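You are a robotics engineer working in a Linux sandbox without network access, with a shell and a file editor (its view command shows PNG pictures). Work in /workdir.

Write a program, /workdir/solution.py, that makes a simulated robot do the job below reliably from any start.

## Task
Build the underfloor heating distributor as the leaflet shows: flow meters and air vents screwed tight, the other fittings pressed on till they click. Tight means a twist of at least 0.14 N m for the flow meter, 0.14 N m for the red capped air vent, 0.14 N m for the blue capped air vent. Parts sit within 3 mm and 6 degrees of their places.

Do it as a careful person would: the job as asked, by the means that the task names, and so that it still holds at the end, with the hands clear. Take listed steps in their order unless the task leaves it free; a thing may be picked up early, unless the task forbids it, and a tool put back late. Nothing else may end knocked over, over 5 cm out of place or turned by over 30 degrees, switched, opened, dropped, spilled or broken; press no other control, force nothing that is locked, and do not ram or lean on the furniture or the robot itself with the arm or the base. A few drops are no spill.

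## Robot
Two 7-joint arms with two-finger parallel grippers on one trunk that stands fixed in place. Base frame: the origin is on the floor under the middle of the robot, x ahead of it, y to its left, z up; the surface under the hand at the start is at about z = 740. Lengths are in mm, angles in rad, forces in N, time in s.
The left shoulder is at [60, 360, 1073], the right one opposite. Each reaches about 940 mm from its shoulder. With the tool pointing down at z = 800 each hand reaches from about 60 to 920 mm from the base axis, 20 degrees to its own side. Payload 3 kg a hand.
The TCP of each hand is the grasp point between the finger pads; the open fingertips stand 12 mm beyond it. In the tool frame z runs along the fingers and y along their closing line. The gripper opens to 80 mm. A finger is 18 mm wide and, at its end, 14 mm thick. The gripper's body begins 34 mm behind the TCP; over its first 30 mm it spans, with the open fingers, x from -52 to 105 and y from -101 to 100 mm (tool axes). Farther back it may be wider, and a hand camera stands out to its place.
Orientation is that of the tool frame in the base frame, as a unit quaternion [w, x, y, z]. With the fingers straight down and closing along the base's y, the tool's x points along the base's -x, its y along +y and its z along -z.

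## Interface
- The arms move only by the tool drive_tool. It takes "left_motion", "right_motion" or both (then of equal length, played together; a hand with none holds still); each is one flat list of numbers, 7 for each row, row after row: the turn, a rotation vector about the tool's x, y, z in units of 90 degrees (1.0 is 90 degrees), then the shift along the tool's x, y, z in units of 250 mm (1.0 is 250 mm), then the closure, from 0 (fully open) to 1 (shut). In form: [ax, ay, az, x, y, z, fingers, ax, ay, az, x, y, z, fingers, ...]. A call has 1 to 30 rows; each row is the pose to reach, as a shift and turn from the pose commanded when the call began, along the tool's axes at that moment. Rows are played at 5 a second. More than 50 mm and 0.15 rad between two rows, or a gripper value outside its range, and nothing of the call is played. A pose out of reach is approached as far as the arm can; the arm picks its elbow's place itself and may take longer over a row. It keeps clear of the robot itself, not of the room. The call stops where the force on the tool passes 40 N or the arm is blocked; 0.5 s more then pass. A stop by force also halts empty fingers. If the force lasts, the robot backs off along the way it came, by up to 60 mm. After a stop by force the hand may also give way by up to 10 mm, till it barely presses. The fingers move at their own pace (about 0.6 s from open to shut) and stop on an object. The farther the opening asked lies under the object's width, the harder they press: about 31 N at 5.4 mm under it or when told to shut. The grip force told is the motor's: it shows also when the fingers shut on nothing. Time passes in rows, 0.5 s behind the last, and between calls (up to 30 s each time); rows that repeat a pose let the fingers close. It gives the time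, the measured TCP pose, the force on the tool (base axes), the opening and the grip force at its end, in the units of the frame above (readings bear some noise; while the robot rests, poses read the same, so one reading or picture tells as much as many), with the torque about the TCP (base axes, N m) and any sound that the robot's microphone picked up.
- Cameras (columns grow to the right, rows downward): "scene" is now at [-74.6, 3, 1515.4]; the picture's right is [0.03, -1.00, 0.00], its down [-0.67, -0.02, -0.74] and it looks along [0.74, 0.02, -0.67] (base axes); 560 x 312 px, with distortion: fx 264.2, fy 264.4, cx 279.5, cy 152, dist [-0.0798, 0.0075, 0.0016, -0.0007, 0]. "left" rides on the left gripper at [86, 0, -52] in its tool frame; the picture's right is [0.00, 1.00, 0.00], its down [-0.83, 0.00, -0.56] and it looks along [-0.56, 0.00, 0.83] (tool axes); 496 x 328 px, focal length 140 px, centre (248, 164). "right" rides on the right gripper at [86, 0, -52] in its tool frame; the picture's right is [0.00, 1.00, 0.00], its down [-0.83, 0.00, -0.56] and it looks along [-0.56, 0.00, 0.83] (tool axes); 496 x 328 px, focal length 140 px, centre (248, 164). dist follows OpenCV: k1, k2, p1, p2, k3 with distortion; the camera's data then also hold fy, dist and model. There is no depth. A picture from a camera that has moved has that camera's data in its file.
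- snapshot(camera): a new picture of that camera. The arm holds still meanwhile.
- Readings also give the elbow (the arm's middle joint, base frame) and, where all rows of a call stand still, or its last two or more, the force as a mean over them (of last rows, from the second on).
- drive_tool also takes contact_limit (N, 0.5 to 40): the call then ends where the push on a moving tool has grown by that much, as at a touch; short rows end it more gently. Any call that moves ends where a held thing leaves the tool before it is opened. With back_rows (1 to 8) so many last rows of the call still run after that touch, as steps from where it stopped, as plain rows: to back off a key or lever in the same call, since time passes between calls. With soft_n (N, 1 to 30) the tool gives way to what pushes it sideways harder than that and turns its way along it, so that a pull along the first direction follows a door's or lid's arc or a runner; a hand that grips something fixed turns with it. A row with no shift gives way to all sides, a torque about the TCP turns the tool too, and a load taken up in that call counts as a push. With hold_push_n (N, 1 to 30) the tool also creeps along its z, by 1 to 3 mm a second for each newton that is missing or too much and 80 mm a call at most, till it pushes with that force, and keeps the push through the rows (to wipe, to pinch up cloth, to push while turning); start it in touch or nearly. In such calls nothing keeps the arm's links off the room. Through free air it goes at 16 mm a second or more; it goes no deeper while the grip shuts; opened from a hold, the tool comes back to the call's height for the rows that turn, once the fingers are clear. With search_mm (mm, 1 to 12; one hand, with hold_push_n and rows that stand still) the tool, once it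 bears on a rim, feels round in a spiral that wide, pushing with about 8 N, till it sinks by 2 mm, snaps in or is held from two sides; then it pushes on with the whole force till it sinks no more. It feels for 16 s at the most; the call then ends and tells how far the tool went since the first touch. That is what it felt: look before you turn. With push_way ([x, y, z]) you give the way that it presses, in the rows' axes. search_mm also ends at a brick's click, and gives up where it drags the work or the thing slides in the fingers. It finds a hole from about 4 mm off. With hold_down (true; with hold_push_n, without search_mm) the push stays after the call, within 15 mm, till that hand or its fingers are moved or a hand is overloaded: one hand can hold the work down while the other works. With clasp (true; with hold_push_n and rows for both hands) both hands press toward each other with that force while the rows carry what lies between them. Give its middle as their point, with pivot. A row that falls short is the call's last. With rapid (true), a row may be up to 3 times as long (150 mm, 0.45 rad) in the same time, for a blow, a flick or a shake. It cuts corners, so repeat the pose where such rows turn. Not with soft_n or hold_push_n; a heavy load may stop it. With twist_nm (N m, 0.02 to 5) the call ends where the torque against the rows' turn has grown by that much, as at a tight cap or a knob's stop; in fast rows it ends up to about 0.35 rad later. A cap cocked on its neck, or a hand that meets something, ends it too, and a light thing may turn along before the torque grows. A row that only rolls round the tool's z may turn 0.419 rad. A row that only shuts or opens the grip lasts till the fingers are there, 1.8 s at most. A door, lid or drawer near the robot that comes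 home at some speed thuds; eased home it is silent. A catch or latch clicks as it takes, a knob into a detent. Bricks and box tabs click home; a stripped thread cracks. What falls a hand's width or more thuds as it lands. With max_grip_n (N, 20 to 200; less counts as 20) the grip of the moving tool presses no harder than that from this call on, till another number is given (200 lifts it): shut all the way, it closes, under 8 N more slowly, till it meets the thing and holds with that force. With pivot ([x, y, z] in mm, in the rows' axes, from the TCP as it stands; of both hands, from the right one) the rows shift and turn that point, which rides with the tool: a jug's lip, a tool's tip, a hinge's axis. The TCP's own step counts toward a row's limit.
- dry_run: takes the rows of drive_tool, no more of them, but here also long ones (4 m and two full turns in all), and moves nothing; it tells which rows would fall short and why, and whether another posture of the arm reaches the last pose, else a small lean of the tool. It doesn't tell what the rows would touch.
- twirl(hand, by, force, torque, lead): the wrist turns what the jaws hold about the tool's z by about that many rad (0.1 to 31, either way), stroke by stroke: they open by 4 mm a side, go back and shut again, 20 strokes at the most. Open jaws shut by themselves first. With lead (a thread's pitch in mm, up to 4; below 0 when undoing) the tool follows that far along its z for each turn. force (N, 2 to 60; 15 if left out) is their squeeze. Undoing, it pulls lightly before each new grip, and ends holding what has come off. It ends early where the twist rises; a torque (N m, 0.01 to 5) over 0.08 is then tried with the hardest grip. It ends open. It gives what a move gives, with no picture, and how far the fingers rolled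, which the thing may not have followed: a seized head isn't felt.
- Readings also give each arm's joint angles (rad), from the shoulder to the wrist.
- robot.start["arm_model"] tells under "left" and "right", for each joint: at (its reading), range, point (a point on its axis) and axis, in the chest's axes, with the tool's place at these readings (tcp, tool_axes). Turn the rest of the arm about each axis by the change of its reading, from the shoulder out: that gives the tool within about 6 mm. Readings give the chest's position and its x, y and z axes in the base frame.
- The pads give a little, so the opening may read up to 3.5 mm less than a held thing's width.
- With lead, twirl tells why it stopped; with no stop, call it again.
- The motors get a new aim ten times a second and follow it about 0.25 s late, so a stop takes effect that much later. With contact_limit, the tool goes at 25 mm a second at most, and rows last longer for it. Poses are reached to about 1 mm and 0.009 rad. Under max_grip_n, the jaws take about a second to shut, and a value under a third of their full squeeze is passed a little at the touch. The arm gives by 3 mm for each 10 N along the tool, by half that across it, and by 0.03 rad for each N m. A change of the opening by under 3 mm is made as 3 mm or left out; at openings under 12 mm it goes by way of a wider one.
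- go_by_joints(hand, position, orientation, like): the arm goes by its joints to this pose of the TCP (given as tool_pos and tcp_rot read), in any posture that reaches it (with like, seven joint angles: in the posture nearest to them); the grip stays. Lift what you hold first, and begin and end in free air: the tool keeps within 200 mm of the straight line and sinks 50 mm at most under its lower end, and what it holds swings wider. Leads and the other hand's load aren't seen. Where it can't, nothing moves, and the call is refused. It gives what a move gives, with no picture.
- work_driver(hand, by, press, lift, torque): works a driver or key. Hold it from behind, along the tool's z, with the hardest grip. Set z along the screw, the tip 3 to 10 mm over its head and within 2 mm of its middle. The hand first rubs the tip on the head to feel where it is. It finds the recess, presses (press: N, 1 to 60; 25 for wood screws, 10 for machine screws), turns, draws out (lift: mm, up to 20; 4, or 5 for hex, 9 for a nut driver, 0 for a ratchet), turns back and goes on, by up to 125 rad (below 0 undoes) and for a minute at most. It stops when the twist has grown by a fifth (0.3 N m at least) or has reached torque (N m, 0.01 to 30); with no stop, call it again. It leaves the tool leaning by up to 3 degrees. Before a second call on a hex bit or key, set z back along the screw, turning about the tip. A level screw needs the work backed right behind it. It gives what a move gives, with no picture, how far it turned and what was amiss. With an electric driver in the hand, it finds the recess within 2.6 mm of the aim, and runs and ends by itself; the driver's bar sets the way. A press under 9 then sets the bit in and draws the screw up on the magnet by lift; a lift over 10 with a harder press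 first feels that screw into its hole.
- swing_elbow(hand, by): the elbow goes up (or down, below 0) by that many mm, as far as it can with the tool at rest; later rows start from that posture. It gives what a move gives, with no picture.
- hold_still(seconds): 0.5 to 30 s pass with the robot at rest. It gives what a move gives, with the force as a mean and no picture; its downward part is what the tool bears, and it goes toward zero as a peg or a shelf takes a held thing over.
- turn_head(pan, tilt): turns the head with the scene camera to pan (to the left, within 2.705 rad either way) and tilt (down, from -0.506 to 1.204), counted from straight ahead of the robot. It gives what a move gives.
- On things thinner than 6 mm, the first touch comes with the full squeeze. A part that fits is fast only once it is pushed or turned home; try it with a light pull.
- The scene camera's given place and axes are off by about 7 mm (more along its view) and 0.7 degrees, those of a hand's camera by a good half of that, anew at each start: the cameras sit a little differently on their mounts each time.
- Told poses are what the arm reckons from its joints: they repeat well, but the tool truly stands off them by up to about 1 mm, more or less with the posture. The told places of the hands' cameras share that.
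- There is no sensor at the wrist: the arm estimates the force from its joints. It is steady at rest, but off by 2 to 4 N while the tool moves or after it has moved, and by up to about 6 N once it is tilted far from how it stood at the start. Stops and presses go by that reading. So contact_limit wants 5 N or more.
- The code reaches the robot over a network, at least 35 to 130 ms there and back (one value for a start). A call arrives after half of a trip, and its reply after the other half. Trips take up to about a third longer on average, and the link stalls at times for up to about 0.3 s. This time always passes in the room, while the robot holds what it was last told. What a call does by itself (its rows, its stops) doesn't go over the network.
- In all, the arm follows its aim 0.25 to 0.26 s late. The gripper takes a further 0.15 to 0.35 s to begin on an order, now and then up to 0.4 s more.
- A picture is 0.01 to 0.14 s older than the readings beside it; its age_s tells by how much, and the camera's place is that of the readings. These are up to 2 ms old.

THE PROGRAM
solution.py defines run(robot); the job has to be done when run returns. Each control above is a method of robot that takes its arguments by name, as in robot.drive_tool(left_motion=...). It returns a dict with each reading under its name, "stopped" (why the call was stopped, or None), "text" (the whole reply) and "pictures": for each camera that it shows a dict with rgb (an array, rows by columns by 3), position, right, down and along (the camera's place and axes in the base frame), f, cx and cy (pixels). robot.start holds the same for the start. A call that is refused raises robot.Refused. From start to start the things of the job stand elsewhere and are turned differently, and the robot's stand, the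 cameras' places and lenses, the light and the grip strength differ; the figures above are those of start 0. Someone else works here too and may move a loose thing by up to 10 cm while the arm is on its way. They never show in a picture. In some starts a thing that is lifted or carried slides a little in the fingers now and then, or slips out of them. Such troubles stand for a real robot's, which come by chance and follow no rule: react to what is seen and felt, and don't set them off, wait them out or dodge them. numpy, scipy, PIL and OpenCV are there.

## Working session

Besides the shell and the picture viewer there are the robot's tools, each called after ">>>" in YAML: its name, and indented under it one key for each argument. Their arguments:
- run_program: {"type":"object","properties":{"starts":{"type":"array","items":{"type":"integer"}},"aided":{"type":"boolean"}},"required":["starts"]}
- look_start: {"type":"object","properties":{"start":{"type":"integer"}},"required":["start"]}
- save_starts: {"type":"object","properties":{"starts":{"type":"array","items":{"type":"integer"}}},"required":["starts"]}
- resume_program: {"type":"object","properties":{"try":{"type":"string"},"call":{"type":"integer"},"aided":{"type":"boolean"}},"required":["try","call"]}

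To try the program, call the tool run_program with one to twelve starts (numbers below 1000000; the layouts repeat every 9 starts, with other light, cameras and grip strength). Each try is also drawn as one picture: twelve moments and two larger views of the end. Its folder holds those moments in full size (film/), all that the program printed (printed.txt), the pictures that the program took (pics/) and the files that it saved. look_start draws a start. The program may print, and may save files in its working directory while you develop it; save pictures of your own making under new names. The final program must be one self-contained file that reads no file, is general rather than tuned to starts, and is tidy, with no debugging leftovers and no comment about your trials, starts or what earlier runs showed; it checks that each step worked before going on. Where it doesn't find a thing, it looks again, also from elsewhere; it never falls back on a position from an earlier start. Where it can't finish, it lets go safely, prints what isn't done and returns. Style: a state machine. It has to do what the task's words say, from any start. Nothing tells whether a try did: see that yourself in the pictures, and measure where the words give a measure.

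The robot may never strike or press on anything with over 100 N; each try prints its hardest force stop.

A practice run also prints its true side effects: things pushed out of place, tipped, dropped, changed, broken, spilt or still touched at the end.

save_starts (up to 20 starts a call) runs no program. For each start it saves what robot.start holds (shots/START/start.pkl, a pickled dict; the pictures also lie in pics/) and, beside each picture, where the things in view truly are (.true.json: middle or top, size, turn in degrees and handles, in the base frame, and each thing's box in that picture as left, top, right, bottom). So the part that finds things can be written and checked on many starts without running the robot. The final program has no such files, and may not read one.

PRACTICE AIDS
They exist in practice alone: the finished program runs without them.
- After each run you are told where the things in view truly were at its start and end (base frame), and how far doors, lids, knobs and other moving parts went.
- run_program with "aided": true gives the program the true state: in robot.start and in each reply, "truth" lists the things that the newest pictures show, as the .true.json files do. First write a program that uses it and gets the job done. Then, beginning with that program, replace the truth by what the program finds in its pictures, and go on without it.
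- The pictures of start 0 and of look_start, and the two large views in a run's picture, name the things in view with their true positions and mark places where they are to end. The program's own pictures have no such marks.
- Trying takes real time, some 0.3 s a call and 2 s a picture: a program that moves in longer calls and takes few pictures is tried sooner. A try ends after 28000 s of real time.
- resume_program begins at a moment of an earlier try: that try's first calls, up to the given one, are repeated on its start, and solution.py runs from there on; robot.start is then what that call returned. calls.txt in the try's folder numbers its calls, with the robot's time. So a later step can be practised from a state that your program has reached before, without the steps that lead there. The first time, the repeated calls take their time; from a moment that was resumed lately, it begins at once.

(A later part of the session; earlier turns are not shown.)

```bash
cd /workdir; cat dev/src/20_camera.py dev/src/30_fit.py
```

```text
# ---------------------------------------------------------------- pictures

GRIPPER_ROW = 282


class View:
    """A picture of a hand's camera, with the place that it was taken from."""

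    def __init__(self, picture, mount, fingers=()):
        self.fingers = list(fingers)
        self.rgb, self.focal = np.ascontiguousarray(picture["rgb"]), picture["f"]
        self.centre = vec(picture["cx"], picture["cy"]) - 0.5
        axes = np.c_[picture["right"], picture["down"], picture["along"]]
        self.told = vec(*picture["position"]), Rotation.from_matrix(axes).as_matrix()
        self.correct(mount)

    def correct(self, mount):
        """Applies the shift and twist by which the camera sits off its told place."""
        pos, rot = self.told
        self.pos = pos + rot @ mount[:3]
        self.rot = rot @ Rotation.from_rotvec(mount[3:], degrees=True).as_matrix()

    def project(self, points):
        """The pixels of these points, and their depths."""
        local = (points - self.pos) @ self.rot
        return local[..., :2] / np.maximum(local[..., 2:], 5.0) * self.focal + self.centre, local[..., 2]

    def rays(self, pixels):
        plane = (pixels - self.centre) / self.focal
        return unit(np.concatenate([plane, np.ones_like(plane[..., :1])], -1) @ self.rot.T)

    def meet(self, pixels, height):
        rays = self.rays(pixels)
        return self.pos + rays * ((height - self.pos[2]) / rays[..., 2])[..., None]

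    def within(self, pixels, border=2):
        """Whether pixels lie in the picture, off the gripper's body that fills its last rows."""
        return ((pixels > border) & (pixels < vec(self.rgb.shape[1] - 1, GRIPPER_ROW) - border)).all(-1)

    @cached_property
    def colours(self):
        """How much each pixel looks red, blue, white, black and brass. The gripper serves as white."""
        rgb = np.log(self.rgb + np.float32(4))
        chroma = rgb - np.median(rgb[GRIPPER_ROW + 20:, 100:-100:4], (0, 1))
        u, v = chroma[..., 0] - chroma[..., 1], chroma[..., 2] - chroma[..., 1]
        light = rgb.max(2) - np.median(rgb[:180:3, ::3].max(2))
        return np.array([ramp(u, 0.35, 0.65) * ramp(v, -0.7, -0.4), ramp(v - u, 0.35, 0.75),
                         ramp(abs(u - v), 0.26, 0.1) * ramp(light, -0.7, -0.35),
                         ramp(light + 1.2 * (u - v), -0.35, -0.95) * ramp(v - u, 0.6, 0.3) * ramp(light, -0.3, -0.6),
                         ramp(v, -0.35, -0.6) * ramp(u, 0.75, 0.5), 0 * u, 0 * u], np.float32)

    def cover(self, things, colour):
        """Which pixels the pieces of one colour of these things fill."""
        mask = np.zeros(self.rgb.shape[:2], np.uint8)
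        for thing in things:
            for solid in thing.shape.solids:
                if solid.colour == colour:
                    pixels, depths = self.project(thing.place(solid.corners))
                    if depths.max() > 5:
                        cv2.fillConvexPoly(mask, cv2.convexHull(np.int32(pixels * 8)), 1, shift=3)
        return cv2.dilate(mask, np.ones((5, 5))) > 0

    def behold(self, things, pixels):
        """The distance, colour and number of the solid that each pixel would show, of these things."""
        rays = self.rays(pixels)
        nearest, colours, solids = np.full(len(rays), np.inf), np.full(len(rays), WOOD), np.full(len(rays), -1)
        for number, thing in enumerate(things):
            aimed = np.flatnonzero(np.linalg.norm(np.cross(rays, thing.middle - self.pos), axis=1) < thing.shape.radius)
            if len(aimed):
                depths, which = thing.cast(self.pos, rays[aimed])
                nearer = depths < nearest[aimed]
                aimed, which = aimed[nearer], which[nearer]
                nearest[aimed], colours[aimed] = depths[nearer], thing.shape.colours[which]
                solids[aimed] = which + 100 * number
        return nearest, colours, solids


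def peak(patch):
    """Where the highest point of a 3 x 3 patch of samples lies, counted from its middle."""
    slope = vec(patch[2, 1] - patch[0, 1], patch[1, 2] - patch[1, 0]) / 2
    mixed = (patch[2, 2] + patch[0, 0] - patch[2, 0] - patch[0, 2]) / 4
    bend = np.diag([patch[2, 1] + patch[0, 1], patch[1, 2] + patch[1, 0]]) - 2 * patch[1, 1] * np.eye(2)
    return -np.linalg.lstsq(bend + mixed * (1 - np.eye(2)), slope, rcond=None)[0]


def table_map(view, grid):
    """The table's grain as seen from above, and the mm per pixel where it can be used."""
    pixels, depths = view.project(grid)
    u, v = np.float32(pixels).transpose(2, 0, 1)
    rgb = cv2.remap(view.rgb, u, v, cv2.INTER_CUBIC).astype(np.float32) + 8
    coarseness = 1 / (np.minimum(*(np.hypot(np.gradient(u, axis=k), np.gradient(v, axis=k)) for k in (0, 1))) + 1e-6)
    good = (depths > 20) & (u > 3) & (u < view.rgb.shape[1] - 4) & (v > 3) & (v < 200) & (coarseness < 3)
    red, green, blue = rgb.transpose(2, 0, 1)
    things = (blue > 1.15 * red) | (green < 0.58 * red) | (rgb.max(2) < 60) | (blue < 0.33 * red)
    good &= cv2.dilate(np.uint8(things), np.ones((11, 11))) == 0
    grain = cv2.GaussianBlur(np.log(blue), (0, 0), 1.3) - cv2.GaussianBlur(np.log(blue), (0, 0), 6)
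    return grain, np.where(cv2.erode(np.uint8(good), np.ones((33, 33))) > 0, coarseness, np.inf)


def table_marks(views, grid, slack, half=14):
    """Marks on the table that several views show, as rows of mark, view, pixel and weight."""
    grains, coarseness = map(np.array, zip(*(table_map(view, grid) for view in views)))
    sharpest = coarseness.argmin(0)
    strength = np.take_along_axis(np.array([cv2.cornerMinEigenVal(g, 15) for g in grains]), sharpest[None], 0)[0]
    strength[np.isfinite(coarseness).sum(0) < 2] = 0
    wide = half + slack
    strength[:wide], strength[-wide:], strength[:, :wide], strength[:, -wide:] = 0, 0, 0, 0
    spots = np.argwhere((strength == cv2.dilate(strength, np.ones((21, 21)))) & (strength > 0))
    rows = []
    for mark, (i, j) in enumerate(sorted(spots, key=lambda s: -strength[s[0], s[1]])[:150]):
        patch = grains[sharpest[i, j], i - half:i + half + 1, j - half:j + half + 1]
        sightings = []
        for k in np.flatnonzero(np.isfinite(coarseness[:, i, j])):
            match = cv2.matchTemplate(grains[k, i - wide:i + wide + 1, j - wide:j + wide + 1], patch,
                                      cv2.TM_CCOEFF_NORMED)
            a, b = np.unravel_index(match.argmax(), match.shape)
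            if match[a, b] > 0.75 and min(a, b) > 0 and max(a, b) < 2 * slack:
                shift = vec(a, b) - slack + np.clip(peak(match[a - 1:a + 2, b - 1:b + 2]), -1, 1)
                pixel = views[k].project(grid[i, j] + flat(shift))[0]
                sightings.append((mark, k, *pixel, 1 / (0.3 + 0.3 * coarseness[k, i, j])))
        if len(sightings) > 1:
            rows += sightings
    return np.array(rows).reshape(-1, 5)


def calibrate(views, table):
    """Finds a camera's mount and the table's height: with them all views agree on the table's marks."""
    middle = np.mean([view.pos for view in views], 0).round()
    xs, ys = np.meshgrid(middle[0] + np.arange(-220, 280), middle[1] + np.arange(-300, 320), indexing="ij")
    guess = np.r_[np.zeros(6), table]
    for slack in (12, 4):
        rows = table_marks(views, np.dstack([xs, ys, np.full(xs.shape, guess[6])]), slack)
        if len(rows) < 60:
            raise Trouble("too few marks on the table to calibrate a camera")
        marks, weights = np.unique(rows[:, 0], return_inverse=True)[1], rows[:, 4]

        def scatter(values):
            places = np.zeros((len(rows), 3))
            for k, view in enumerate(views):
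                view.correct(values[:6])
                places[rows[:, 1] == k] = view.meet(rows[rows[:, 1] == k, 2:4], values[6])
            means = np.c_[[np.bincount(marks, places[:, k] * weights ** 2) for k in (0, 1)]].T
            means /= np.bincount(marks, weights ** 2)[:, None]
            return ((places[:, :2] - means[marks]) * weights[:, None]).ravel()

        guess = least_squares(scatter, guess, loss="cauchy", f_scale=0.7).x
        error = np.median(np.abs(scatter(guess)))
    if error > 0.8:
        raise Trouble("the views of the table do not agree")
    return guess[:6], guess[6]


# ---------------------------------------------------------------- finding things in pictures

SLIDE, LIFT, SPIN, TIP = [0, 1], [2], [5], [3, 4]       # ways in which a thing may be off
FREE = SLIDE + LIFT + TIP + SPIN


def outline(thing, view, others, near=None):
    """Points on a thing's visible colour edges: places, pixels, outward ways, colours within and without."""
    eye = (view.pos - thing.pos) @ thing.rot
    pieces = []
    for k, solid in enumerate(thing.shape.solids):
        front = solid.normals @ eye > solid.levels
        edges = solid.edges[front[solid.edges[:, 2]] != front[solid.edges[:, 3]]]
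        a, b = solid.corners[edges[:, 0]], solid.corners[edges[:, 1]]
        counts = np.ceil(np.linalg.norm(b - a, axis=1) / 3).astype(int)
        edge = np.repeat(np.arange(len(a)), counts)
        share = (np.arange(len(edge)) - (np.cumsum(counts) - counts)[edge] + 0.5) / counts[edge]
        points = a[edge] + share[:, None] * (b - a)[edge]
        pieces.append(np.c_[points, points + 0.05 * unit(b - a)[edge],
                            points + 0.01 * (points - solid.corners.mean(0)), np.full(len(edge), k)])
    pieces = np.vstack(pieces)
    points, owner = thing.place(pieces[:, :3]), pieces[:, 9].astype(int)
    pixels, depths = view.project(points)
    keep = (depths > 15) & view.within(pixels, 4)
    if near is not None:
        keep &= np.linalg.norm(points - near[0], axis=1) < near[1]
    pieces, points, owner, pixels = pieces[keep], points[keep], owner[keep], pixels[keep]
    along, away = (view.project(thing.place(pieces[:, k:k + 3]))[0] - pixels for k in (3, 6))
    ways = unit(along[:, ::-1] * [1, -1] + 1e-12)
    ways *= np.sign(np.sum(ways * away, 1))[:, None]
    scene = [thing, *others, *view.fingers]
    _, inner, solids = view.behold(scene, pixels - ways)
    behind, outer, _ = view.behold(scene, pixels + 1.2 * ways)
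    keep = (solids == owner) & (behind > np.linalg.norm(points - view.pos, axis=1) - 4)
    keep &= (inner != outer) & (np.minimum(inner, outer) < GREY)
    return points[keep], pixels[keep], ways[keep], inner[keep], outer[keep]


def edge_offsets(view, pixels, ways, inner, outer, reach):
    """How far along their ways the picture's edges lie from these pixels; NaN where there is none."""
    steps = np.arange(-reach - 2, reach + 2.1, 0.5)
    u, v = np.float32(pixels[:, None] + steps[None, :, None] * ways[:, None]).transpose(2, 0, 1)
    rgb = cv2.remap(view.rgb, u, v, cv2.INTER_CUBIC, borderMode=cv2.BORDER_REPLICATE).astype(np.float32)
    looks = np.array([cv2.remap(colour, u, v, cv2.INTER_LINEAR) for colour in view.colours])
    index = np.arange(len(pixels))
    sides = looks[inner, index] - looks[outer, index]
    contrast = ramp(sides[:, :-6] - sides[:, 6:], 0.1, 0.5)
    response = np.linalg.norm(rgb[:, 4:-2] - rgb[:, 2:-4], axis=2) * contrast
    best = response[:, 1:-1].argmax(1) + 1
    before, top, after = (response[index, best + k] for k in (-1, 0, 1))
    offsets = steps[best + 3] + 0.25 * (after - before) / np.maximum(2 * top - before - after, 1e-3)
    return np.where((top > 6) & (top >= before) & (top >= after), offsets, np.nan)


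@dataclass
class Fit:
    """A thing's pose in pictures; how many points of its outline they should show, and the share that they do."""
    pose: Pose
    points: int
    share: float


def settle(thing, views, ways_off, others=(), near=None, reaches=(4, 2.5, 1.5)):
    """The pose near a thing's own in which its outline lies on the pictures' edges."""
    others = [t for t in others if t is not thing]
    about = thing.middle if near is None else near[0]
    basis = np.eye(6)[ways_off] if np.ndim(ways_off) == 1 else np.array(ways_off)
    for reach in reaches:
        slopes, offsets = [np.zeros((0, len(basis)))], [np.zeros(0)]
        for view in views:
            points, pixels, ways, inner, outer = outline(thing, view, others, near)
            if len(points):
                shifts = basis[:, None, :3] + np.cross(np.radians(basis[:, None, 3:]), points - about)
                slopes.append(np.sum((view.project(points + 0.1 * shifts)[0] - pixels) * ways, 2).T * 10)
                offsets.append(edge_offsets(view, pixels, ways, inner, outer, reach))
        slopes, offsets = np.vstack(slopes), np.concatenate(offsets)
        found = np.isfinite(offsets)
        slopes, misses, step = slopes[found], offsets[found], np.zeros(len(basis))
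        for scale in (reach, reach / 2, 0.7, 0.5, 0.5):
            weights = 1 / (1 + ((misses - slopes @ step) / scale) ** 2)
            step = np.linalg.solve(slopes.T * weights @ slopes + 0.3 * np.eye(len(basis)), slopes.T * weights @ misses)
        shift, twist = np.split(step @ basis, 2)
        thing = Thing(thing.name, thing.turned(Rotation.from_rotvec(twist, degrees=True).as_matrix(), about).shifted(shift))
    return Fit(thing, len(offsets), np.sum(abs(misses - slopes @ step) < 1) / max(len(offsets), 1))


class Search:
    """Looks in some views for things that explain colours which the known things leave unexplained."""

    def __init__(self, views, known):
        self.views, self.known, self.rng = views, [], np.random.default_rng(0)
        self.votes = []
        for view in views:
            colours = view.colours.copy()
            for colour in (WHITE, BLACK):       # wide stretches of these are the room
                colours[colour] *= ramp(cv2.blur(colours[colour], (81, 81)), 0.7, 0.45)
            votes = 2 * colours - 1
            votes[:, view.cover(view.fingers, GREY)] = 0
            self.votes.append(votes)
        self.explain(known)

    def explain(self, things):
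        """Where known things are, their colours count for nothing and other colours may be hidden."""
        self.known += things
        for view, votes in zip(self.views, self.votes):
            for colour in range(WOOD):
                mask = view.cover(things, colour)
                votes[:, mask] = np.maximum(votes[:, mask], 0)
                for shown in (WHITE, BLACK) if colour == GREY else (colour,):
                    votes[shown, mask] = 0

    def likeness(self, shape, places, rots):
        """From -1 to 1: how well the views show a shape's colours in each of these poses."""
        points, normals, colours = shape.skin
        turned = np.float32(rots).transpose(0, 2, 1)
        points, normals = np.float32(places)[:, None] + points @ turned, normals @ turned
        total, weight = 0, 1
        for view, votes in zip(self.views, self.votes):
            sight = points - np.float32(view.pos)
            local = sight @ np.float32(view.rot)
            pixels = local[..., :2] * (view.focal / np.maximum(local[..., 2:], 5)) + np.float32(view.centre + 0.5)
            seen = view.within(pixels) & (local[..., 2] > 15)
            facing = np.maximum(-np.einsum("hnk,hnk->hn", normals, sight), 0)
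            nearness = np.minimum(250 / np.linalg.norm(sight[:, 0], axis=1), 1) ** 2
            weights = facing * seen * (nearness / (facing.sum(1) + 1e-3))[:, None]
            columns, rows = np.int32(pixels * seen[..., None]).transpose(2, 0, 1)
            total, weight = total + (weights * votes[colours, rows, columns]).sum(1), weight + weights.sum(1)
        return total / weight

    def guesses(self, shape, rots, floors):
        """Places where the shape, so turned and lying on such floors, would cover a pixel of its colour."""
        points, _, colours = shape.skin
        chosen, source = self.rng.integers(len(points), size=len(rots)), self.rng.integers(len(self.views), size=len(rots))
        offsets = np.einsum("hij,hj->hi", rots, points[chosen])
        heights = floors - (rots[:, 2] @ shape.corners.T).min(1) + offsets[:, 2]
        places = np.full(offsets.shape, np.nan)
        for k, (view, votes) in enumerate(zip(self.views, self.votes)):
            for colour in set(colours):
                pixels = np.argwhere(votes[colour] > 0.3)[:, ::-1]
                pixels = pixels[view.rays(pixels)[:, 2] < -0.2]
                mine = (source == k) & (colours[chosen] == colour)
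                if len(pixels):
                    places[mine] = view.meet(self.rng.choice(pixels, mine.sum()), heights[mine]) - offsets[mine]
        return places

    def find(self, name, rots, floors, allowed, ways_off):
        """The best pose of a thing, grown from guesses with these turns, and its likeness."""
        shape = SHAPES[name]
        places = self.guesses(shape, rots, floors)
        kept = np.flatnonzero(allowed(places + rots @ shape.middle))[:1200 if len(ways_off) < 4 else 8000]
        if not len(kept):
            return None, -1.0
        places, rots = places[kept], rots[kept]
        scores = self.likeness(shape, places, rots)
        spread = np.zeros(6)
        spread[ways_off] = np.r_[np.ones(3), np.full(3, 80 / shape.radius)][ways_off]
        for size in (5, 3, 1.5) if len(ways_off) < 4 else (6, 5, 4, 3, 2, 1.5, 1):
            best = np.argsort(-scores)[:20 if len(ways_off) < 4 else 40]
            steps = self.rng.normal(size=(len(best), 20, 6)) * size * spread
            steps[:, 0] = 0
            steps, parents = steps.reshape(-1, 6), np.repeat(best, 20)
            middles = places[parents] + rots[parents] @ shape.middle + steps[:, :3]
            rots = Rotation.from_rotvec(steps[:, 3:], degrees=True).as_matrix() @ rots[parents]
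            places = middles - rots @ shape.middle
            scores = self.likeness(shape, places, rots) - ~allowed(middles)
            if size > 2:            # each line of descent keeps its best, so that none is crowded out early
                winners = scores.reshape(-1, 20).argmax(1) + 20 * np.arange(len(best))
                places, rots, scores = places[winners], rots[winners], scores[winners]
        best = scores.argmax()
        return Thing(name, Pose(places[best], rots[best])), float(scores[best])

    def upright(self, name, floor, allowed, yaws=(0, 360)):
        rots = turn("z", self.rng.uniform(*yaws, size=(8000, 1)))
        return self.find(name, rots, floor, allowed, SLIDE + SPIN)

    def fallen(self, name, floors, allowed):
        if name in BARS:        # a bar may lie on any side, but neither steeply nor end for end
            rots = turn("ZXY", self.rng.normal(size=(30000, 3)) * [15, 6, 90])
        else:
            rots = Rotation.from_quat(self.rng.normal(size=(30000, 4))).as_matrix()
        return self.find(name, rots, self.rng.choice(floors, len(rots)), allowed, FREE)
```

```bash
cd /workdir; cat dev/src/35_world.py dev/src/40_plan.py
```

```text
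# ---------------------------------------------------------------- what stands where

@dataclass(frozen=True)
class Kind:
    width: float            # between the pads
    heights: tuple          # of the pads' middle over the foot; beyond the first two, for fallen parts alone
    entered: float          # a foot that stands no higher than this over its seat has found its stud
    screwed: bool = False
    round: bool = True


KINDS = {
    "bar": Kind(32.0, (16,), 4.0, round=False),
    "clamp": Kind(20.0, (13.5, 15, 7, 10), 5.0, round=False),
    "meter": Kind(14.6, (38, 43, 30), 7.6, screwed=True),
    "actuator": Kind(39.2, (32, 37, 25), 5.5),
    "vent": Kind(28.6, (27, 31, 22), 7.6, screwed=True),
    "thermometer": Kind(33.2, (15, 19, 8, 11), 8.4),
    "wheel": Kind(40.0, (15, 19, 8, 11), 8.7),
}
REST_HEIGHT, OUTLETS = 26.0, 18.0       # a bar's underside on its rest; how far its outlets hang down
WALL = 245.0                            # how far behind the board's middle the leaflet stands


def kind_of(thing):
    return KINDS[thing.name.split()[-1]]


def stands(thing):
    return thing.tilt < 4


class Slot:
    """A place in the distributor, given in the frame of the board or bar that carries it."""

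    def __init__(self, name, base, offset):
        self.name, self.base, self.offset, self.filled = name, base, Pose(offset, np.eye(3)), False
        self.part = Thing(name, self.seat)

    @property
    def seat(self):
        return self.base @ self.offset


def leaflet(board):
    """All slots, in the order in which they are filled."""
    bars = {colour: Slot(f"{colour} bar", board, SEATS[colour]) for colour in ("blue", "red")}

    def on_bar(colour, name, along):
        return Slot(name, bars[colour].part, vec(0, along, BAR_TOP))

    return [*bars.values(),
            *(Slot("clamp", board, SEATS[colour] + vec(0, y, BAR_TOP + 1)) for y in BRACKETS for colour in SEATS),
            *(on_bar("red", "flow meter", y) for y in STUDS),
            *(on_bar("blue", "actuator", y) for y in STUDS),
            *(on_bar(colour, f"{colour} vent", VENT_STUD) for colour in ("blue", "red")),
            *(on_bar(colour, f"{colour} thermometer", DIAL_STUD) for colour in ("red", "blue")),
            *(on_bar(colour, f"{colour} wheel", WHEEL_STEM) for colour in ("red", "blue"))]


class Terrain:
    """The heights of some things, as seen from above."""
    CORNER, SIZE = np.array([0, -1200]), np.array([1400, 2400])

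    def __init__(self, things):
        self.things, self.grids = things, {}

    def shortfall(self, points, margin):
        """By how much sets of points would have to rise to keep a margin from the things."""
        if margin not in self.grids:
            self.grids[margin] = np.zeros(self.SIZE, np.float32)
            for thing in self.things:
                heights, corner = thing.relief(margin)
                i, j = corner - self.CORNER
                window = self.grids[margin][i:i + heights.shape[0], j:j + heights.shape[1]]
                np.maximum(window, heights, out=window)
        cells = np.clip(np.int32(points[..., :2] - self.CORNER + 0.5), 0, self.SIZE - 1)
        return (self.grids[margin][cells[..., 0], cells[..., 1]] - points[..., 2]).max(-1)


class World:
    """What is known of the table and the things on it."""
    RARITY = ("bar", "actuator", "wheel", "thermometer", "vent", "meter", "clamp")      # plainest to see first

    def __init__(self, table):
        self.table, self.board = table, None
        self.rests, self.slots, self.loose, self.missing = [], [], [], []

    @property
    def fixtures(self):
        return [self.board, *self.rests, *(slot.part for slot in self.slots if slot.filled)] if self.board else []

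    @property
    def things(self):
        return self.fixtures + self.loose

    def terrain(self, without=None):
        return Terrain([thing for thing in self.things if thing is not without])

    def within(self, points):
        """Whether points lie in the space where the job's things can be."""
        x, y, z = points.T
        far = self.board.pos[0] + WALL if self.board else 1000
        return (x > 380) & (x < far) & (abs(y) < 750) & (z > self.table) & (z < self.table + 150)

    def lose(self, part):
        self.loose.remove(part)
        self.missing.append(part)

    def refit(self, thing, views, distance, **options):
        """A thing's pose in those views that are near enough; what stands is taken to stay upright."""
        views = [view for view in views if np.linalg.norm(view.pos - thing.middle) < distance + thing.shape.radius]
        if stands(thing):
            ways_off = SLIDE if thing.name != "board" and kind_of(thing).round else SLIDE + SPIN
        else:
            ways_off = FREE if len(views) > 1 else SLIDE + SPIN
        return settle(thing, views, ways_off, self.things, **options)

    def review(self, views):
        """Corrects the poses of the loose parts that these views show well, or finds them missing."""
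        for part in list(self.loose):
            fit = self.refit(part, views, 200)
            if fit.points > 15 and fit.share > 0.45:
                part.put(fit.pose)
            elif fit.points > 25 and fit.share < 0.2:
                self.lose(part)

    def find_board(self, views):
        guess, _ = Search(views, []).upright("board", self.table, self.within, (-25, 25))
        fit = guess and self.refit(guess, views, 300)
        if not fit or fit.share < 0.4:
            raise Trouble("the board is not to be seen")
        self.board = Thing("board", fit.pose)
        self.slots = leaflet(self.board)
        self.missing = [Thing(slot.name, slot.seat) for slot in self.slots]

    def find_missing(self, views):
        search = Search(views, self.things)
        for part in sorted(self.missing, key=lambda part: self.RARITY.index(part.name.split()[-1])):
            fits = self.standing_fits(part.name, search)
            if not any(fit.share > 0.55 for fit in fits):
                fits += self.fallen_fits(part.name, search)
            best = max(fits, key=lambda fit: fit.share, default=None)
            if best and best.share > 0.42:
                part.put(best.pose)
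                self.missing.remove(part)
                self.loose.append(part)
                search.explain([part])
                if part.name in BARS and len(self.rests) < len(BARS):
                    self.rests.append(Thing("rest", part.at_height(self.table)))

    def standing_fits(self, name, search):
        if name in BARS:
            guesses = [search.upright(name, self.table + REST_HEIGHT - OUTLETS, self.within, (-25, 25))]
        else:
            guesses = [search.upright(name, self.table, self.within)]
        fits = [self.refit(guess, search.views, 350) for guess, likeness in guesses if likeness > -0.1]
        return [fit for fit in fits if fit.points > 15]

    def fallen_fits(self, name, search):
        guess, likeness = search.fallen(name, (self.table, self.table, self.table + 12), self.within)
        fits = [self.refit(guess, search.views, 350, reaches=(4, 3, 2.5, 2, 1.5, 1.5))] if likeness > 0 else []
        return [fit for fit in fits if fit.points > 15]


# ---------------------------------------------------------------- planning grips and routes

PAD = 3.5                               # from the TCP to the pads' middle, along the fingers
SPINS = np.arange(-180, 180, 15)
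SPARE = 14.0                            # how much wider than a part the fingers open to take it
BAR_OPENING, BAR_GRIP, ROCKING = 62.0, 25.0, 12.0


def box_points(low, high, step):
    axes = [np.linspace(a, b, int(np.ceil((b - a) / step)) + 1) for a, b in zip(low, high)]
    points = np.stack(np.meshgrid(*axes), -1).reshape(-1, 3)
    return points[((points == low) | (points == high)).any(1)]


@lru_cache
def gripper_points(opening):
    """Points on the fingers, body, plug, camera and wrist, in the tool's frame."""
    finger = box_points((-9, 0, -34), (9, 14, 12), 4.7)
    finger[:, 1] = opening / 2 + finger[:, 1] * (1 + ramp(finger[:, 2], 0, -26) * 12 / 14)
    return np.float32(np.vstack([
        finger, finger * [1, -1, 1],
        box_points((-20, -102, -50), (20, 102, -34), 9), box_points((-31, -102, -90), (31, 102, -50), 16),
        box_points((-52, -16, -81), (-20, 16, -44), 9), box_points((20, -13, -70), (108, 13, -42), 9),
        *(drum(55, (z, z - 40), GREY, sides=16).corners for z in (-120, -200))]))


def shoulder(side):
    return vec(60, 360 * SIGN[side], 1073)


def strain(side, pos, rot, table):
    """How awkward poses are for an arm: 0 if handy, infinite if out of its reach."""
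    ahead = rot[..., 2]
    arm = pos - 207 * ahead - shoulder(side)
    along = np.sum(arm * ahead, -1, keepdims=True)
    wrist = arm - 88 * unit(arm - along * ahead)
    stretch = np.linalg.norm(wrist, axis=-1)
    yaw = SIGN[side] * np.degrees(np.arctan2(-rot[..., 1, 0], -rot[..., 0, 0]))
    outward = yaw - SIGN[side] * np.degrees(np.arctan2(arm[..., 1], arm[..., 0]))
    possible = (stretch < 716) & (outward < 124) & (yaw > -166) & (wrist[..., 2] + shoulder(side)[2] > table + 100)
    cost = np.interp(stretch, (670, 705, 716), (0, 1.4, 3)) + np.interp(abs(outward), (45, 100, 124), (0, 0.5, 3))
    return np.where(possible, cost, np.inf)


def ease(world, terrain, side, poses, opening):
    """How good each of an array of tool poses is: its room in mm, less its strain; -inf if it is impossible."""
    pos, rot = np.float32(poses.pos).reshape(-1, 3), np.float32(poses.rot).reshape(-1, 3, 3)
    strains, room = strain(side, pos, rot, world.table), np.full(len(pos), -np.inf)
    hopeful, cloud = np.flatnonzero(np.isfinite(strains)), gripper_points(opening)
    for margin, points in ((0, cloud[::9]), (1.5, cloud), (3, cloud), (5, cloud)):
        points = pos[hopeful, None] + points @ rot[hopeful].transpose(0, 2, 1)
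        free = (points[..., 2] > world.table + 1 + margin / 3) & (points[..., 0] < world.board.pos[0] + WALL - margin)
        hopeful = hopeful[free.all(1) & (terrain.shortfall(points, margin) <= 0)]
        room[hopeful] = margin or -np.inf
    return (room - strains).reshape(poses.pos.shape[:-1])


def grip(spin, lean, point, shy=0.0):
    """The tool's pose in a part's frame, with the pads' middle at a point or a little short of it."""
    rot = tool(spin, lean)
    return Pose(point - (PAD + shy) * rot[:, 2], rot)


def combined(frames, grips):
    """The tool's poses for each grip on each frame, as one pose of arrays."""
    (places, rots), (offsets, turns) = ((np.array([p.pos for p in poses]), np.array([p.rot for p in poses]))
                                        for poses in (frames, grips))
    return Pose(places + np.einsum("sij,gj->gsi", rots, offsets), np.einsum("sij,gjk->gsik", rots, turns))


def alike(pose, kind):
    """The frames in which a part looks the same."""
    return [Pose(pose.pos, pose.rot @ turn("z", spin)) for spin in (SPINS if kind.round else (0, 180))]


@dataclass
class Move:
    """One part's way in one hand, to its slot or to a free spot on the table."""
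    side: str
    part: Thing
    grip: Pose              # the tool in the part's frame, as it closes
    place: Pose             # the tool where it lets go
    width: float
    slot: Slot = None
    score: float = 0.0

    @property
    def pick(self):
        return self.part @ self.grip


def release_opening(part, width):
    return width + (6.5 if part.name == "clamp" else 9.0)


def pairings(world, side, part, width, grips, frames, slot=None):
    """The moves that take a part with one of these grips into one of these frames."""
    picks = combined(alike(part, kind_of(part)), grips)
    pick_ease = ease(world, world.terrain(), side, picks, width + SPARE)
    usable = np.flatnonzero(np.isfinite(pick_ease).any(1))
    if not len(usable):
        return []
    places = combined(frames, [grips[g] for g in usable])
    place_ease = ease(world, world.terrain(part), side, places, release_opening(part, width))
    if slot and kind_of(part).screwed:          # the strokes need room to both sides
        narrow, wide = (np.min([np.roll(place_ease, k, 1) for k in range(-n, n + 1)], 0) for n in (1, 3))
        place_ease = np.maximum(narrow - 3, np.maximum(wide, np.minimum(np.roll(narrow, 1, 1), np.roll(narrow, -1, 1)) - 1))
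    moves = []
    for row, g in enumerate(usable):
        starts, goals = (tool_angles(rots) for rots in (picks.rot[g], places.rot[row]))
        scores = (pick_ease[g] - 0.03 * abs(starts[:, 1]))[:, None] + place_ease[row]
        scores -= 0.008 * abs(starts[:, None, 0] - goals[:, 0]) + 0.3 * g / len(grips)
        for i, j in zip(*np.unravel_index(np.argsort(-scores, None)[:6], scores.shape)):
            if np.isfinite(scores[i, j]):
                moves.append(Move(side, part, part.inverse() @ Pose(picks.pos[g, i], picks.rot[g, i]),
                                  Pose(places.pos[row, j], places.rot[row, j]), width, slot, scores[i, j]))
    return moves


def upright_grips(kind):
    return [grip(0, lean, height * UP) for height in kind.heights[:2] for lean in range(-30, 31, 5)]


def fitting_moves(world, slot, part):
    """The moves that take a standing part straight to a slot."""
    kind = kind_of(part)
    moves = [move for side in SIGN
             for move in pairings(world, side, part, kind.width, upright_grips(kind), alike(slot.seat, kind), slot)]
    for move in moves:
        move.score -= apart(part.pos, slot.seat.pos) / 100
    return moves


def fitters(world, slot):
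    """The hands that can work at a slot."""
    kind = kind_of(slot)
    places = combined(alike(slot.seat, kind), [grip(0, lean, kind.heights[0] * UP) for lean in (0, 10, 20)])
    return [side for side in SIGN if np.isfinite(strain(side, places.pos, places.rot, world.table)).any()]


def free_spots(world, part, slot):
    """Places in front of the board from which a part can go on to a slot, nearest first."""
    spots = [world.board.place(vec(x, y, 0)) for x in (-175, -215, -255) for y in range(-480, 481, 30)]
    spots = [spot for spot in spots
             if all(apart(spot, other.middle) > other.shape.radius + 55 for other in world.loose if other is not part)
             and any(strain(side, spot + 20 * UP, DOWN, world.table) < 0.5 for side in fitters(world, slot))]
    return sorted(spots, key=lambda spot: apart(spot, part.middle) + 0.3 * apart(spot, slot.seat.pos))


def lying_at(part, spot, tilt, across):
    """The frames of a part that touches the table at a spot, tilted about the grip's closing line."""
    frames = []
    for yaw in SPINS:
        rot = turn("ZYZ", [yaw, tilt, -across])
        lowest = (part.shape.corners @ rot[2]).min()
        frames.append(Pose(spot - flat(rot @ part.shape.middle) - lowest * UP, rot))
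    return frames


def aside_moves(world, part, slot):
    """Sets of moves that take a part to a free spot and leave it as upright as they can, best set first."""
    kind, across, width = kind_of(part), 0, kind_of(part).width
    grips, tilts = upright_grips(kind), [0]
    if not stands(part):
        if not kind.round and abs(part.rot[2, 1]) > 0.3:        # on its side, a clamp is taken end to end
            across, width = 90, np.ptp(part.shape.corners[:, 0])
        grips = [grip(across, lean, height * UP, shy)
                 for shy in (0, 5) for height in kind.heights for lean in range(-180, 180, 5)]
        tilts = [tilt for tilt in (0, 8, 16, 60, 75, 90, 100, 110) if tilt < max(part.tilt - 40, 1)]
    for tilt in tilts:
        for spot in free_spots(world, part, slot)[:8:2]:
            frames = [frame for sign in {tilt, -tilt} for frame in lying_at(part, spot, sign, across)]
            yield [move for side in SIGN for move in pairings(world, side, part, width, grips, frames)]


def bar_moves(world, slot, bar):
    """The moves that take a bar from its rest to its seat, each with the loose parts that are in its way.

    The rest is so far off that the tool has to reach it rolled back; the bar rolls with it as the grip shuts."""
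    side = "left" if bar.pos[1] > world.board.pos[1] else "right"
    axis = vec(0, BAR_GRIP, BAR_TOP / 2)
    options = []
    for lean in (-10, -16, -22):
        level = grip(90 * SIGN[side], lean, axis, shy=4)
        for roll in range(24, 39, 2):
            move = Move(side, bar, level.turned(turn("y", -roll), axis), slot.seat @ level, BAR_TOP, slot)
            poses = (move.pick, rocked(move.pick, ROCKING), move.place)
            strains = sum(strain(side, pose.pos, pose.rot, world.table) for pose in poses)
            if np.isfinite(strains):
                swept = [poses[0], *(backed(poses[1], way) for way in (0, 20, 40, 60))]
                points = np.vstack([*(pose.place(gripper_points(BAR_OPENING)) for pose in swept),
                                    slot.seat.place(bar.shape.frame)])
                blockers = [part for part in world.loose
                            if part.name not in BARS and Terrain([part]).shortfall(points, 5) > 0]
                move.score = -10 * len(blockers) - roll / 4 - strains / 2
                options.append((move, blockers))
    return sorted(options, key=lambda option: -option[0].score)


def rocked(pose, angle):
    """The tool turned about the closing line through the pads' middle."""
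    return pose.turned(Rotation.from_rotvec(-angle * pose.rot[:, 1], degrees=True).as_matrix(), pose.place(PAD * UP))


def backed(pose, way):
    return pose.shifted(-way * pose.rot[:, 2])


def shut_in(world):
    """The loose parts that could not be taken any more once the distributor has grown around them."""
    built = [world.board, *world.rests, *(slot.part for slot in world.slots)]
    parts = []
    for part in world.loose:
        if part.name not in BARS and stands(part):
            kind = kind_of(part)
            step = min(k for k, slot in enumerate(world.slots[::-1]) if slot.name == part.name)
            terrain = Terrain([part, *built[:len(built) - step - 1]])
            picks = combined(alike(part, kind), upright_grips(kind))
            if max(ease(world, terrain, side, picks, kind.width + SPARE).max() for side in SIGN) < 1.6:
                parts.append(part)
    return parts


def stepped(waypoints, pace):
    """Poses, one for each row of motion, along waypoints of x, y, z, yaw, lean and roll."""
    steps = np.diff(waypoints, axis=0)
    costs = np.max([np.linalg.norm(steps[:, :3], axis=1) / pace, -steps[:, 2] / 15,
                    np.linalg.norm(steps[:, 3:], axis=1) / 7], 0)
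    total = np.r_[0, np.cumsum(costs + 1e-6)]
    marks = np.linspace(0, total[-1], int(np.ceil(total[-1])) + 1)[1:]
    rows = np.transpose([np.interp(marks, total, column) for column in np.transpose(waypoints)])
    return [Pose(row[:3], tool(*row[3:])) for row in rows]


def waypoint(pose):
    return np.r_[pose.pos, tool_angles(pose.rot)]


def route(terrain, start, goal, cloud, floor, pace, margin=17):
    """A way up, across and down toward a goal, as low as the floor and the margin over the things allow."""
    line = np.linspace(waypoint(start), waypoint(goal), 80)
    points = line[:, None, :3] * [1, 1, 0] + cloud @ np.array([tool(*row[3:]).T for row in line])
    needed = np.maximum(terrain.shortfall(points, margin), floor - points[..., 2].min(1))
    needed[[0, -1]] = np.maximum(needed[[0, -1]], line[[0, -1], 2])
    ridge = np.minimum(np.maximum.accumulate(needed), np.maximum.accumulate(needed[::-1])[::-1])
    run = np.linspace(0, apart(start.pos, goal.pos) + np.linalg.norm(line[-1, 3:] - line[0, 3:]), len(line))
    line[:, 2] = (ridge - abs(run - run[:, None])).max(1)
    rise = stepped([waypoint(start), line[0]], pace)
    return rise + rise[-1:] + stepped(line, pace) + stepped([line[-1], waypoint(goal.at_height(needed[-1]))], pace)
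```

```bash
cd /workdir; cat dev/src/50_hand.py; cat dev/debug.py
```

```text
# ---------------------------------------------------------------- the hands

CRUISE, LOW = 72.0, 10.0        # least height over the table of an empty gripper, and of a carried part


class Hand:
    def __init__(self, robot, side):
        self.robot, self.side, self.mount = robot, side, np.zeros(6)
        self.asked, self.log = 80.0, ""
        self.part, self.hold, self.width = None, None, 0.0      # what it holds, and that thing's pose in the tool
        self.read(robot.start)

    def read(self, reply):
        w, *xyz = reply[f"{self.side}_tcp_rot"]
        self.pose = Pose(vec(*reply[f"{self.side}_tool_pos"]), Rotation.from_quat([*xyz, w]).as_matrix())
        self.opening = reply[f"{self.side}_opening"]
        self.stopped = reply.get("stopped") or ""
        self.log += reply["text"]

    def rows(self, poses, openings):
        rows = []
        for pose, opening in zip(poses, openings):
            step = self.pose.inverse() @ pose
            rows += [*Rotation.from_matrix(step.rot).as_rotvec(degrees=True) / 90, *step.pos / 250, 1 - opening / 80]
        return {f"{self.side}_motion": [float(value) for value in rows]}

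    def play(self, poses, openings=None, **options):
        """Moves through poses; tells whether it got to their end without a stop."""
        openings = np.broadcast_to(self.asked if openings is None else openings, len(poses))
        for first in range(0, len(poses), 30):
            part = slice(first, first + 30)
            self.asked = openings[part][-1]
            self.read(self.robot.drive_tool(**self.rows(poses[part], openings[part]), **options))
            if self.part:
                self.part.put(self.pose @ self.hold)
                if self.opening < self.width - 6 or "left the tool" in self.stopped:
                    raise Trouble(f"the {self.part.name} slipped out of the fingers")
            if self.stopped:
                return False
        return True

    def can_reach(self, poses):
        reply = self.robot.dry_run(**self.rows(poses, [self.asked] * len(poses)))
        return "short by" not in reply["text"]

    def jaws(self, opening, **options):
        self.play([self.pose] * 2, opening, **options)

    def let_go(self, opening):
        self.part = None
        self.jaws(opening)

    def travel(self, world, goal, opening=None):
        """Goes over all things toward a goal, and stops at the safe height above it."""
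        opening = self.asked if opening is None else opening
        if self.part:
            cloud = np.vstack([gripper_points(self.width), self.hold.place(self.part.shape.frame)])
            poses = route(world.terrain(self.part), self.pose, goal, cloud, world.table + LOW, 28)
        else:
            poses = route(world.terrain(), self.pose, goal, gripper_points(max(opening, self.asked)),
                          world.table + CRUISE, 42)
        rising = [apart(pose.pos, self.pose.pos) < 0.01 and pose is not poses[-1] for pose in poses]
        if not self.play(poses, np.where(np.cumprod(rising), self.asked, opening)):
            raise Trouble(f"the {self.side} hand was stopped on its way")

    def feel(self, goal, limit=8.0, slow=0.0, way=UP):
        """Lines up with a goal and goes to it against a way, for the last mm slowly; tells whether it touched."""
        distance = max((self.pose.pos - goal.pos) @ way, 0.0)
        slow = min(slow, distance)
        above, near = goal.shifted(distance * way), goal.shifted(slow * way)
        poses = stepped([waypoint(self.pose), waypoint(above)], 10) + [above]
        poses += stepped([waypoint(above), waypoint(near)], 15) + stepped([waypoint(near), waypoint(goal)], 2)
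        return not self.play(poses, contact_limit=limit)

    def look(self):
        picture = self.robot.snapshot(camera=self.side)["pictures"][self.side]
        fingers = [Thing("finger", self.pose @ Pose(vec(0, way * self.opening / 2, 0), np.diag([way, way, 1.0])))
                   for way in (1, -1)]
        return View(picture, self.mount, fingers)

    def look_twice(self, world, goal, opening=None):
        """Views from beside a goal and from over it, which together tell heights."""
        across = unit(flat(goal.rot[:, 1]))
        across *= np.sign(across @ (shoulder(self.side) - goal.pos))
        views = []
        for pose in (goal.shifted(45 * across), goal):
            self.travel(world, pose, opening)
            views.append(self.look())
        return views


# ======== development only
import pickle, traceback, time as _time
np.set_printoptions(precision=1, suppress=True, linewidth=200)
class D:
    n = 0; t = 0.0; state = ''; calls = 0; log = open('log.txt', 'w'); truth = []; b = None; events = []
def L(*a):
    print('%7.1f c%d %-8s' % (D.t, D.calls, D.state), *a, file=D.log, flush=True)
def P_(p): return '%s%s' % (p.pos.round(1), tool_angles(p.rot).round(1))
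def T_(t): return '%s %s tilt %.1f yaw %.1f' % (getattr(t, 'name', ''), t.pos.round(1), t.tilt, t.yaw)
def pack(w):
    f = lambda t: (t.name, t.pos, t.rot)
    return dict(table=w.table, board=w.board and f(w.board), rests=[f(t) for t in w.rests], loose=[f(t) for t in w.loose],
                missing=[f(t) for t in w.missing], slots=[(s.filled, f(s.part)) for s in w.slots])
def unpack(d):
    g = lambda t: Thing(t[0], Pose(t[1], t[2])); w = World(d['table'])
    if d['board']:
        w.board = g(d['board']); w.slots = leaflet(w.board)
        w.rests, w.loose, w.missing = ([g(t) for t in d[k]] for k in ('rests', 'loose', 'missing'))
        for s, (filled, t) in zip(w.slots, d['slots']): s.filled = filled; s.part.put(g(t))
    return w
class Spy:
    def __init__(s, r): s.r = r; s.start = r.start; s.Refused = r.Refused; D.t = r.start['time']
    def __getattr__(s, name):
        def call(**kw):
            D.calls += 1; x = getattr(s.r, name)(**kw); D.t = x.get('time', D.t)
            notes = [l[:230] for l in x['text'].split('\n') if 'heard' in l or 'stopped' in l or 'out of reach' in l or 'short' in l]
            if name == 'drive_tool':
                h = 'left' if 'left_motion' in kw else 'right'; q = x[h + '_tcp_rot']
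                L('   drive', h[0], len(kw[h + '_motion']) // 7, {k: v for k, v in kw.items() if 'motion' not in k} or '', vec(*x[h + '_tool_pos']),
                  tool_angles(Rotation.from_quat([*q[1:], q[0]]).as_matrix()), 'o', x[h + '_opening'], 'F', x[h + '_wrist_force'], 'Tz', x[h + '_ft_torque'][2],
                  [n.replace('; the commanded pose is now the measured one', '') for n in notes] or '')
                D.last = x
            elif name == 'snapshot':
                D.n += 1; h = kw['camera']; b = D.b; a = b.hands[h]; D.truth = x.get('truth', [])
                pic = dict(x['pictures'][h]); pic['rgb'] = cv2.imencode('.png', pic['rgb'])[1]
                pickle.dump(dict(picture=pic, side=h, pose=(a.pose.pos, a.pose.rot), opening=a.opening, mount=a.mount, truth=D.truth, world=pack(b.world),
                                 part=b.move and (b.move.part.name, b.move.part.pos, b.move.part.rot)), open('%03d_%s.pk' % (D.n, D.state.lower()), 'wb'))
                near = [t for t in D.truth if b.move and b.move.part.name.split()[-1] in t['name'] and apart(t['centre'], b.move.part.middle) < 60]
                L('   look', D.n, *['%s %s z%s tilt %s yaw %s' % (t['name'][:14], t['centre'][:2], t['foot_top_z'][0], t['tilt'], t['yaw']) for t in near])
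            else: L('  ', name, x['text'][:600].replace('\n', ' | '))
            return x
        return call
_settle = settle
def settle(thing, views, ways_off, *a, **k):
    fit = _settle(thing, views, ways_off, *a, **k); m = D.b and D.b.move
    if fit.points and (D.state in ('AIM', 'CHECK', 'INSERT', 'CARRY', 'FIND', 'INSPECT') or m and thing is m.part or fit.share < 0.45 and fit.points > 15 and D.state != 'SURVEY'):
        L('      fit', T_(fit.pose), 'moved', (fit.pose.pos - thing.pos).round(1), 'n', fit.points, 'share %.2f' % fit.share, len(views))
    return fit
_step = Builder.step
def step(self, state):
    D.b = self; D.state = state.name
    if state is State.PLAN:
        pickle.dump(dict(world=pack(self.world), mounts={h: a.mount for h, a in self.hands.items()}, asked={h: a.asked for h, a in self.hands.items()},
                         side=self.hand and self.hand.side), open('plan_%04d.pk' % D.calls, 'wb'))
    t0 = _time.process_time(); nxt = _step(self, state); m = self.move
    if state is State.PLAN and nxt in (State.AIM, State.PICK):
        L('MOVE', m.side, T_(m.part), 'pick', P_(m.pick), 'place', P_(m.place), 'slot' if m.slot else 'ASIDE', 'score %.1f' % m.score)
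    if state is State.INSERT and self.hand.part: L('rise %.1f' % self.rise(), 'off', (self.hand.pose.pos - self.target().pos)[:2], 'tries', len(self.tries))
    if state in (State.PRESS, State.SCREW) and self.hand.part: L('rise %.1f' % self.rise())
    if state is State.PICK and self.hand.part: L('hold', self.hand.hold.pos, 'planned', m.grip.inverse().pos)
    if nxt is State.RECOVER: L('TROUBLE')
    L('->', nxt.name, 'cpu %.1f' % (_time.process_time() - t0))
    return nxt
Builder.step = step
RESUME = None
def run(robot):
    b = Builder(Spy(robot)); D.b = b; t0 = _time.time()
    try:
        if RESUME:
            d = pickle.loads(RESUME); b.world = unpack(d['world']); b.hand = b.hands.get(d['side'])
            for h, a in b.hands.items(): a.mount = d['mounts'][h]; a.asked = d['asked'][h]
            b.run(State.PLAN)
        else: b.run()
    except Exception:
        print(traceback.format_exc()[-900:])
    print('robot %.0f s, real %.0f s, %d calls, %d pictures' % (D.t, _time.time() - t0, D.calls, D.n))
```

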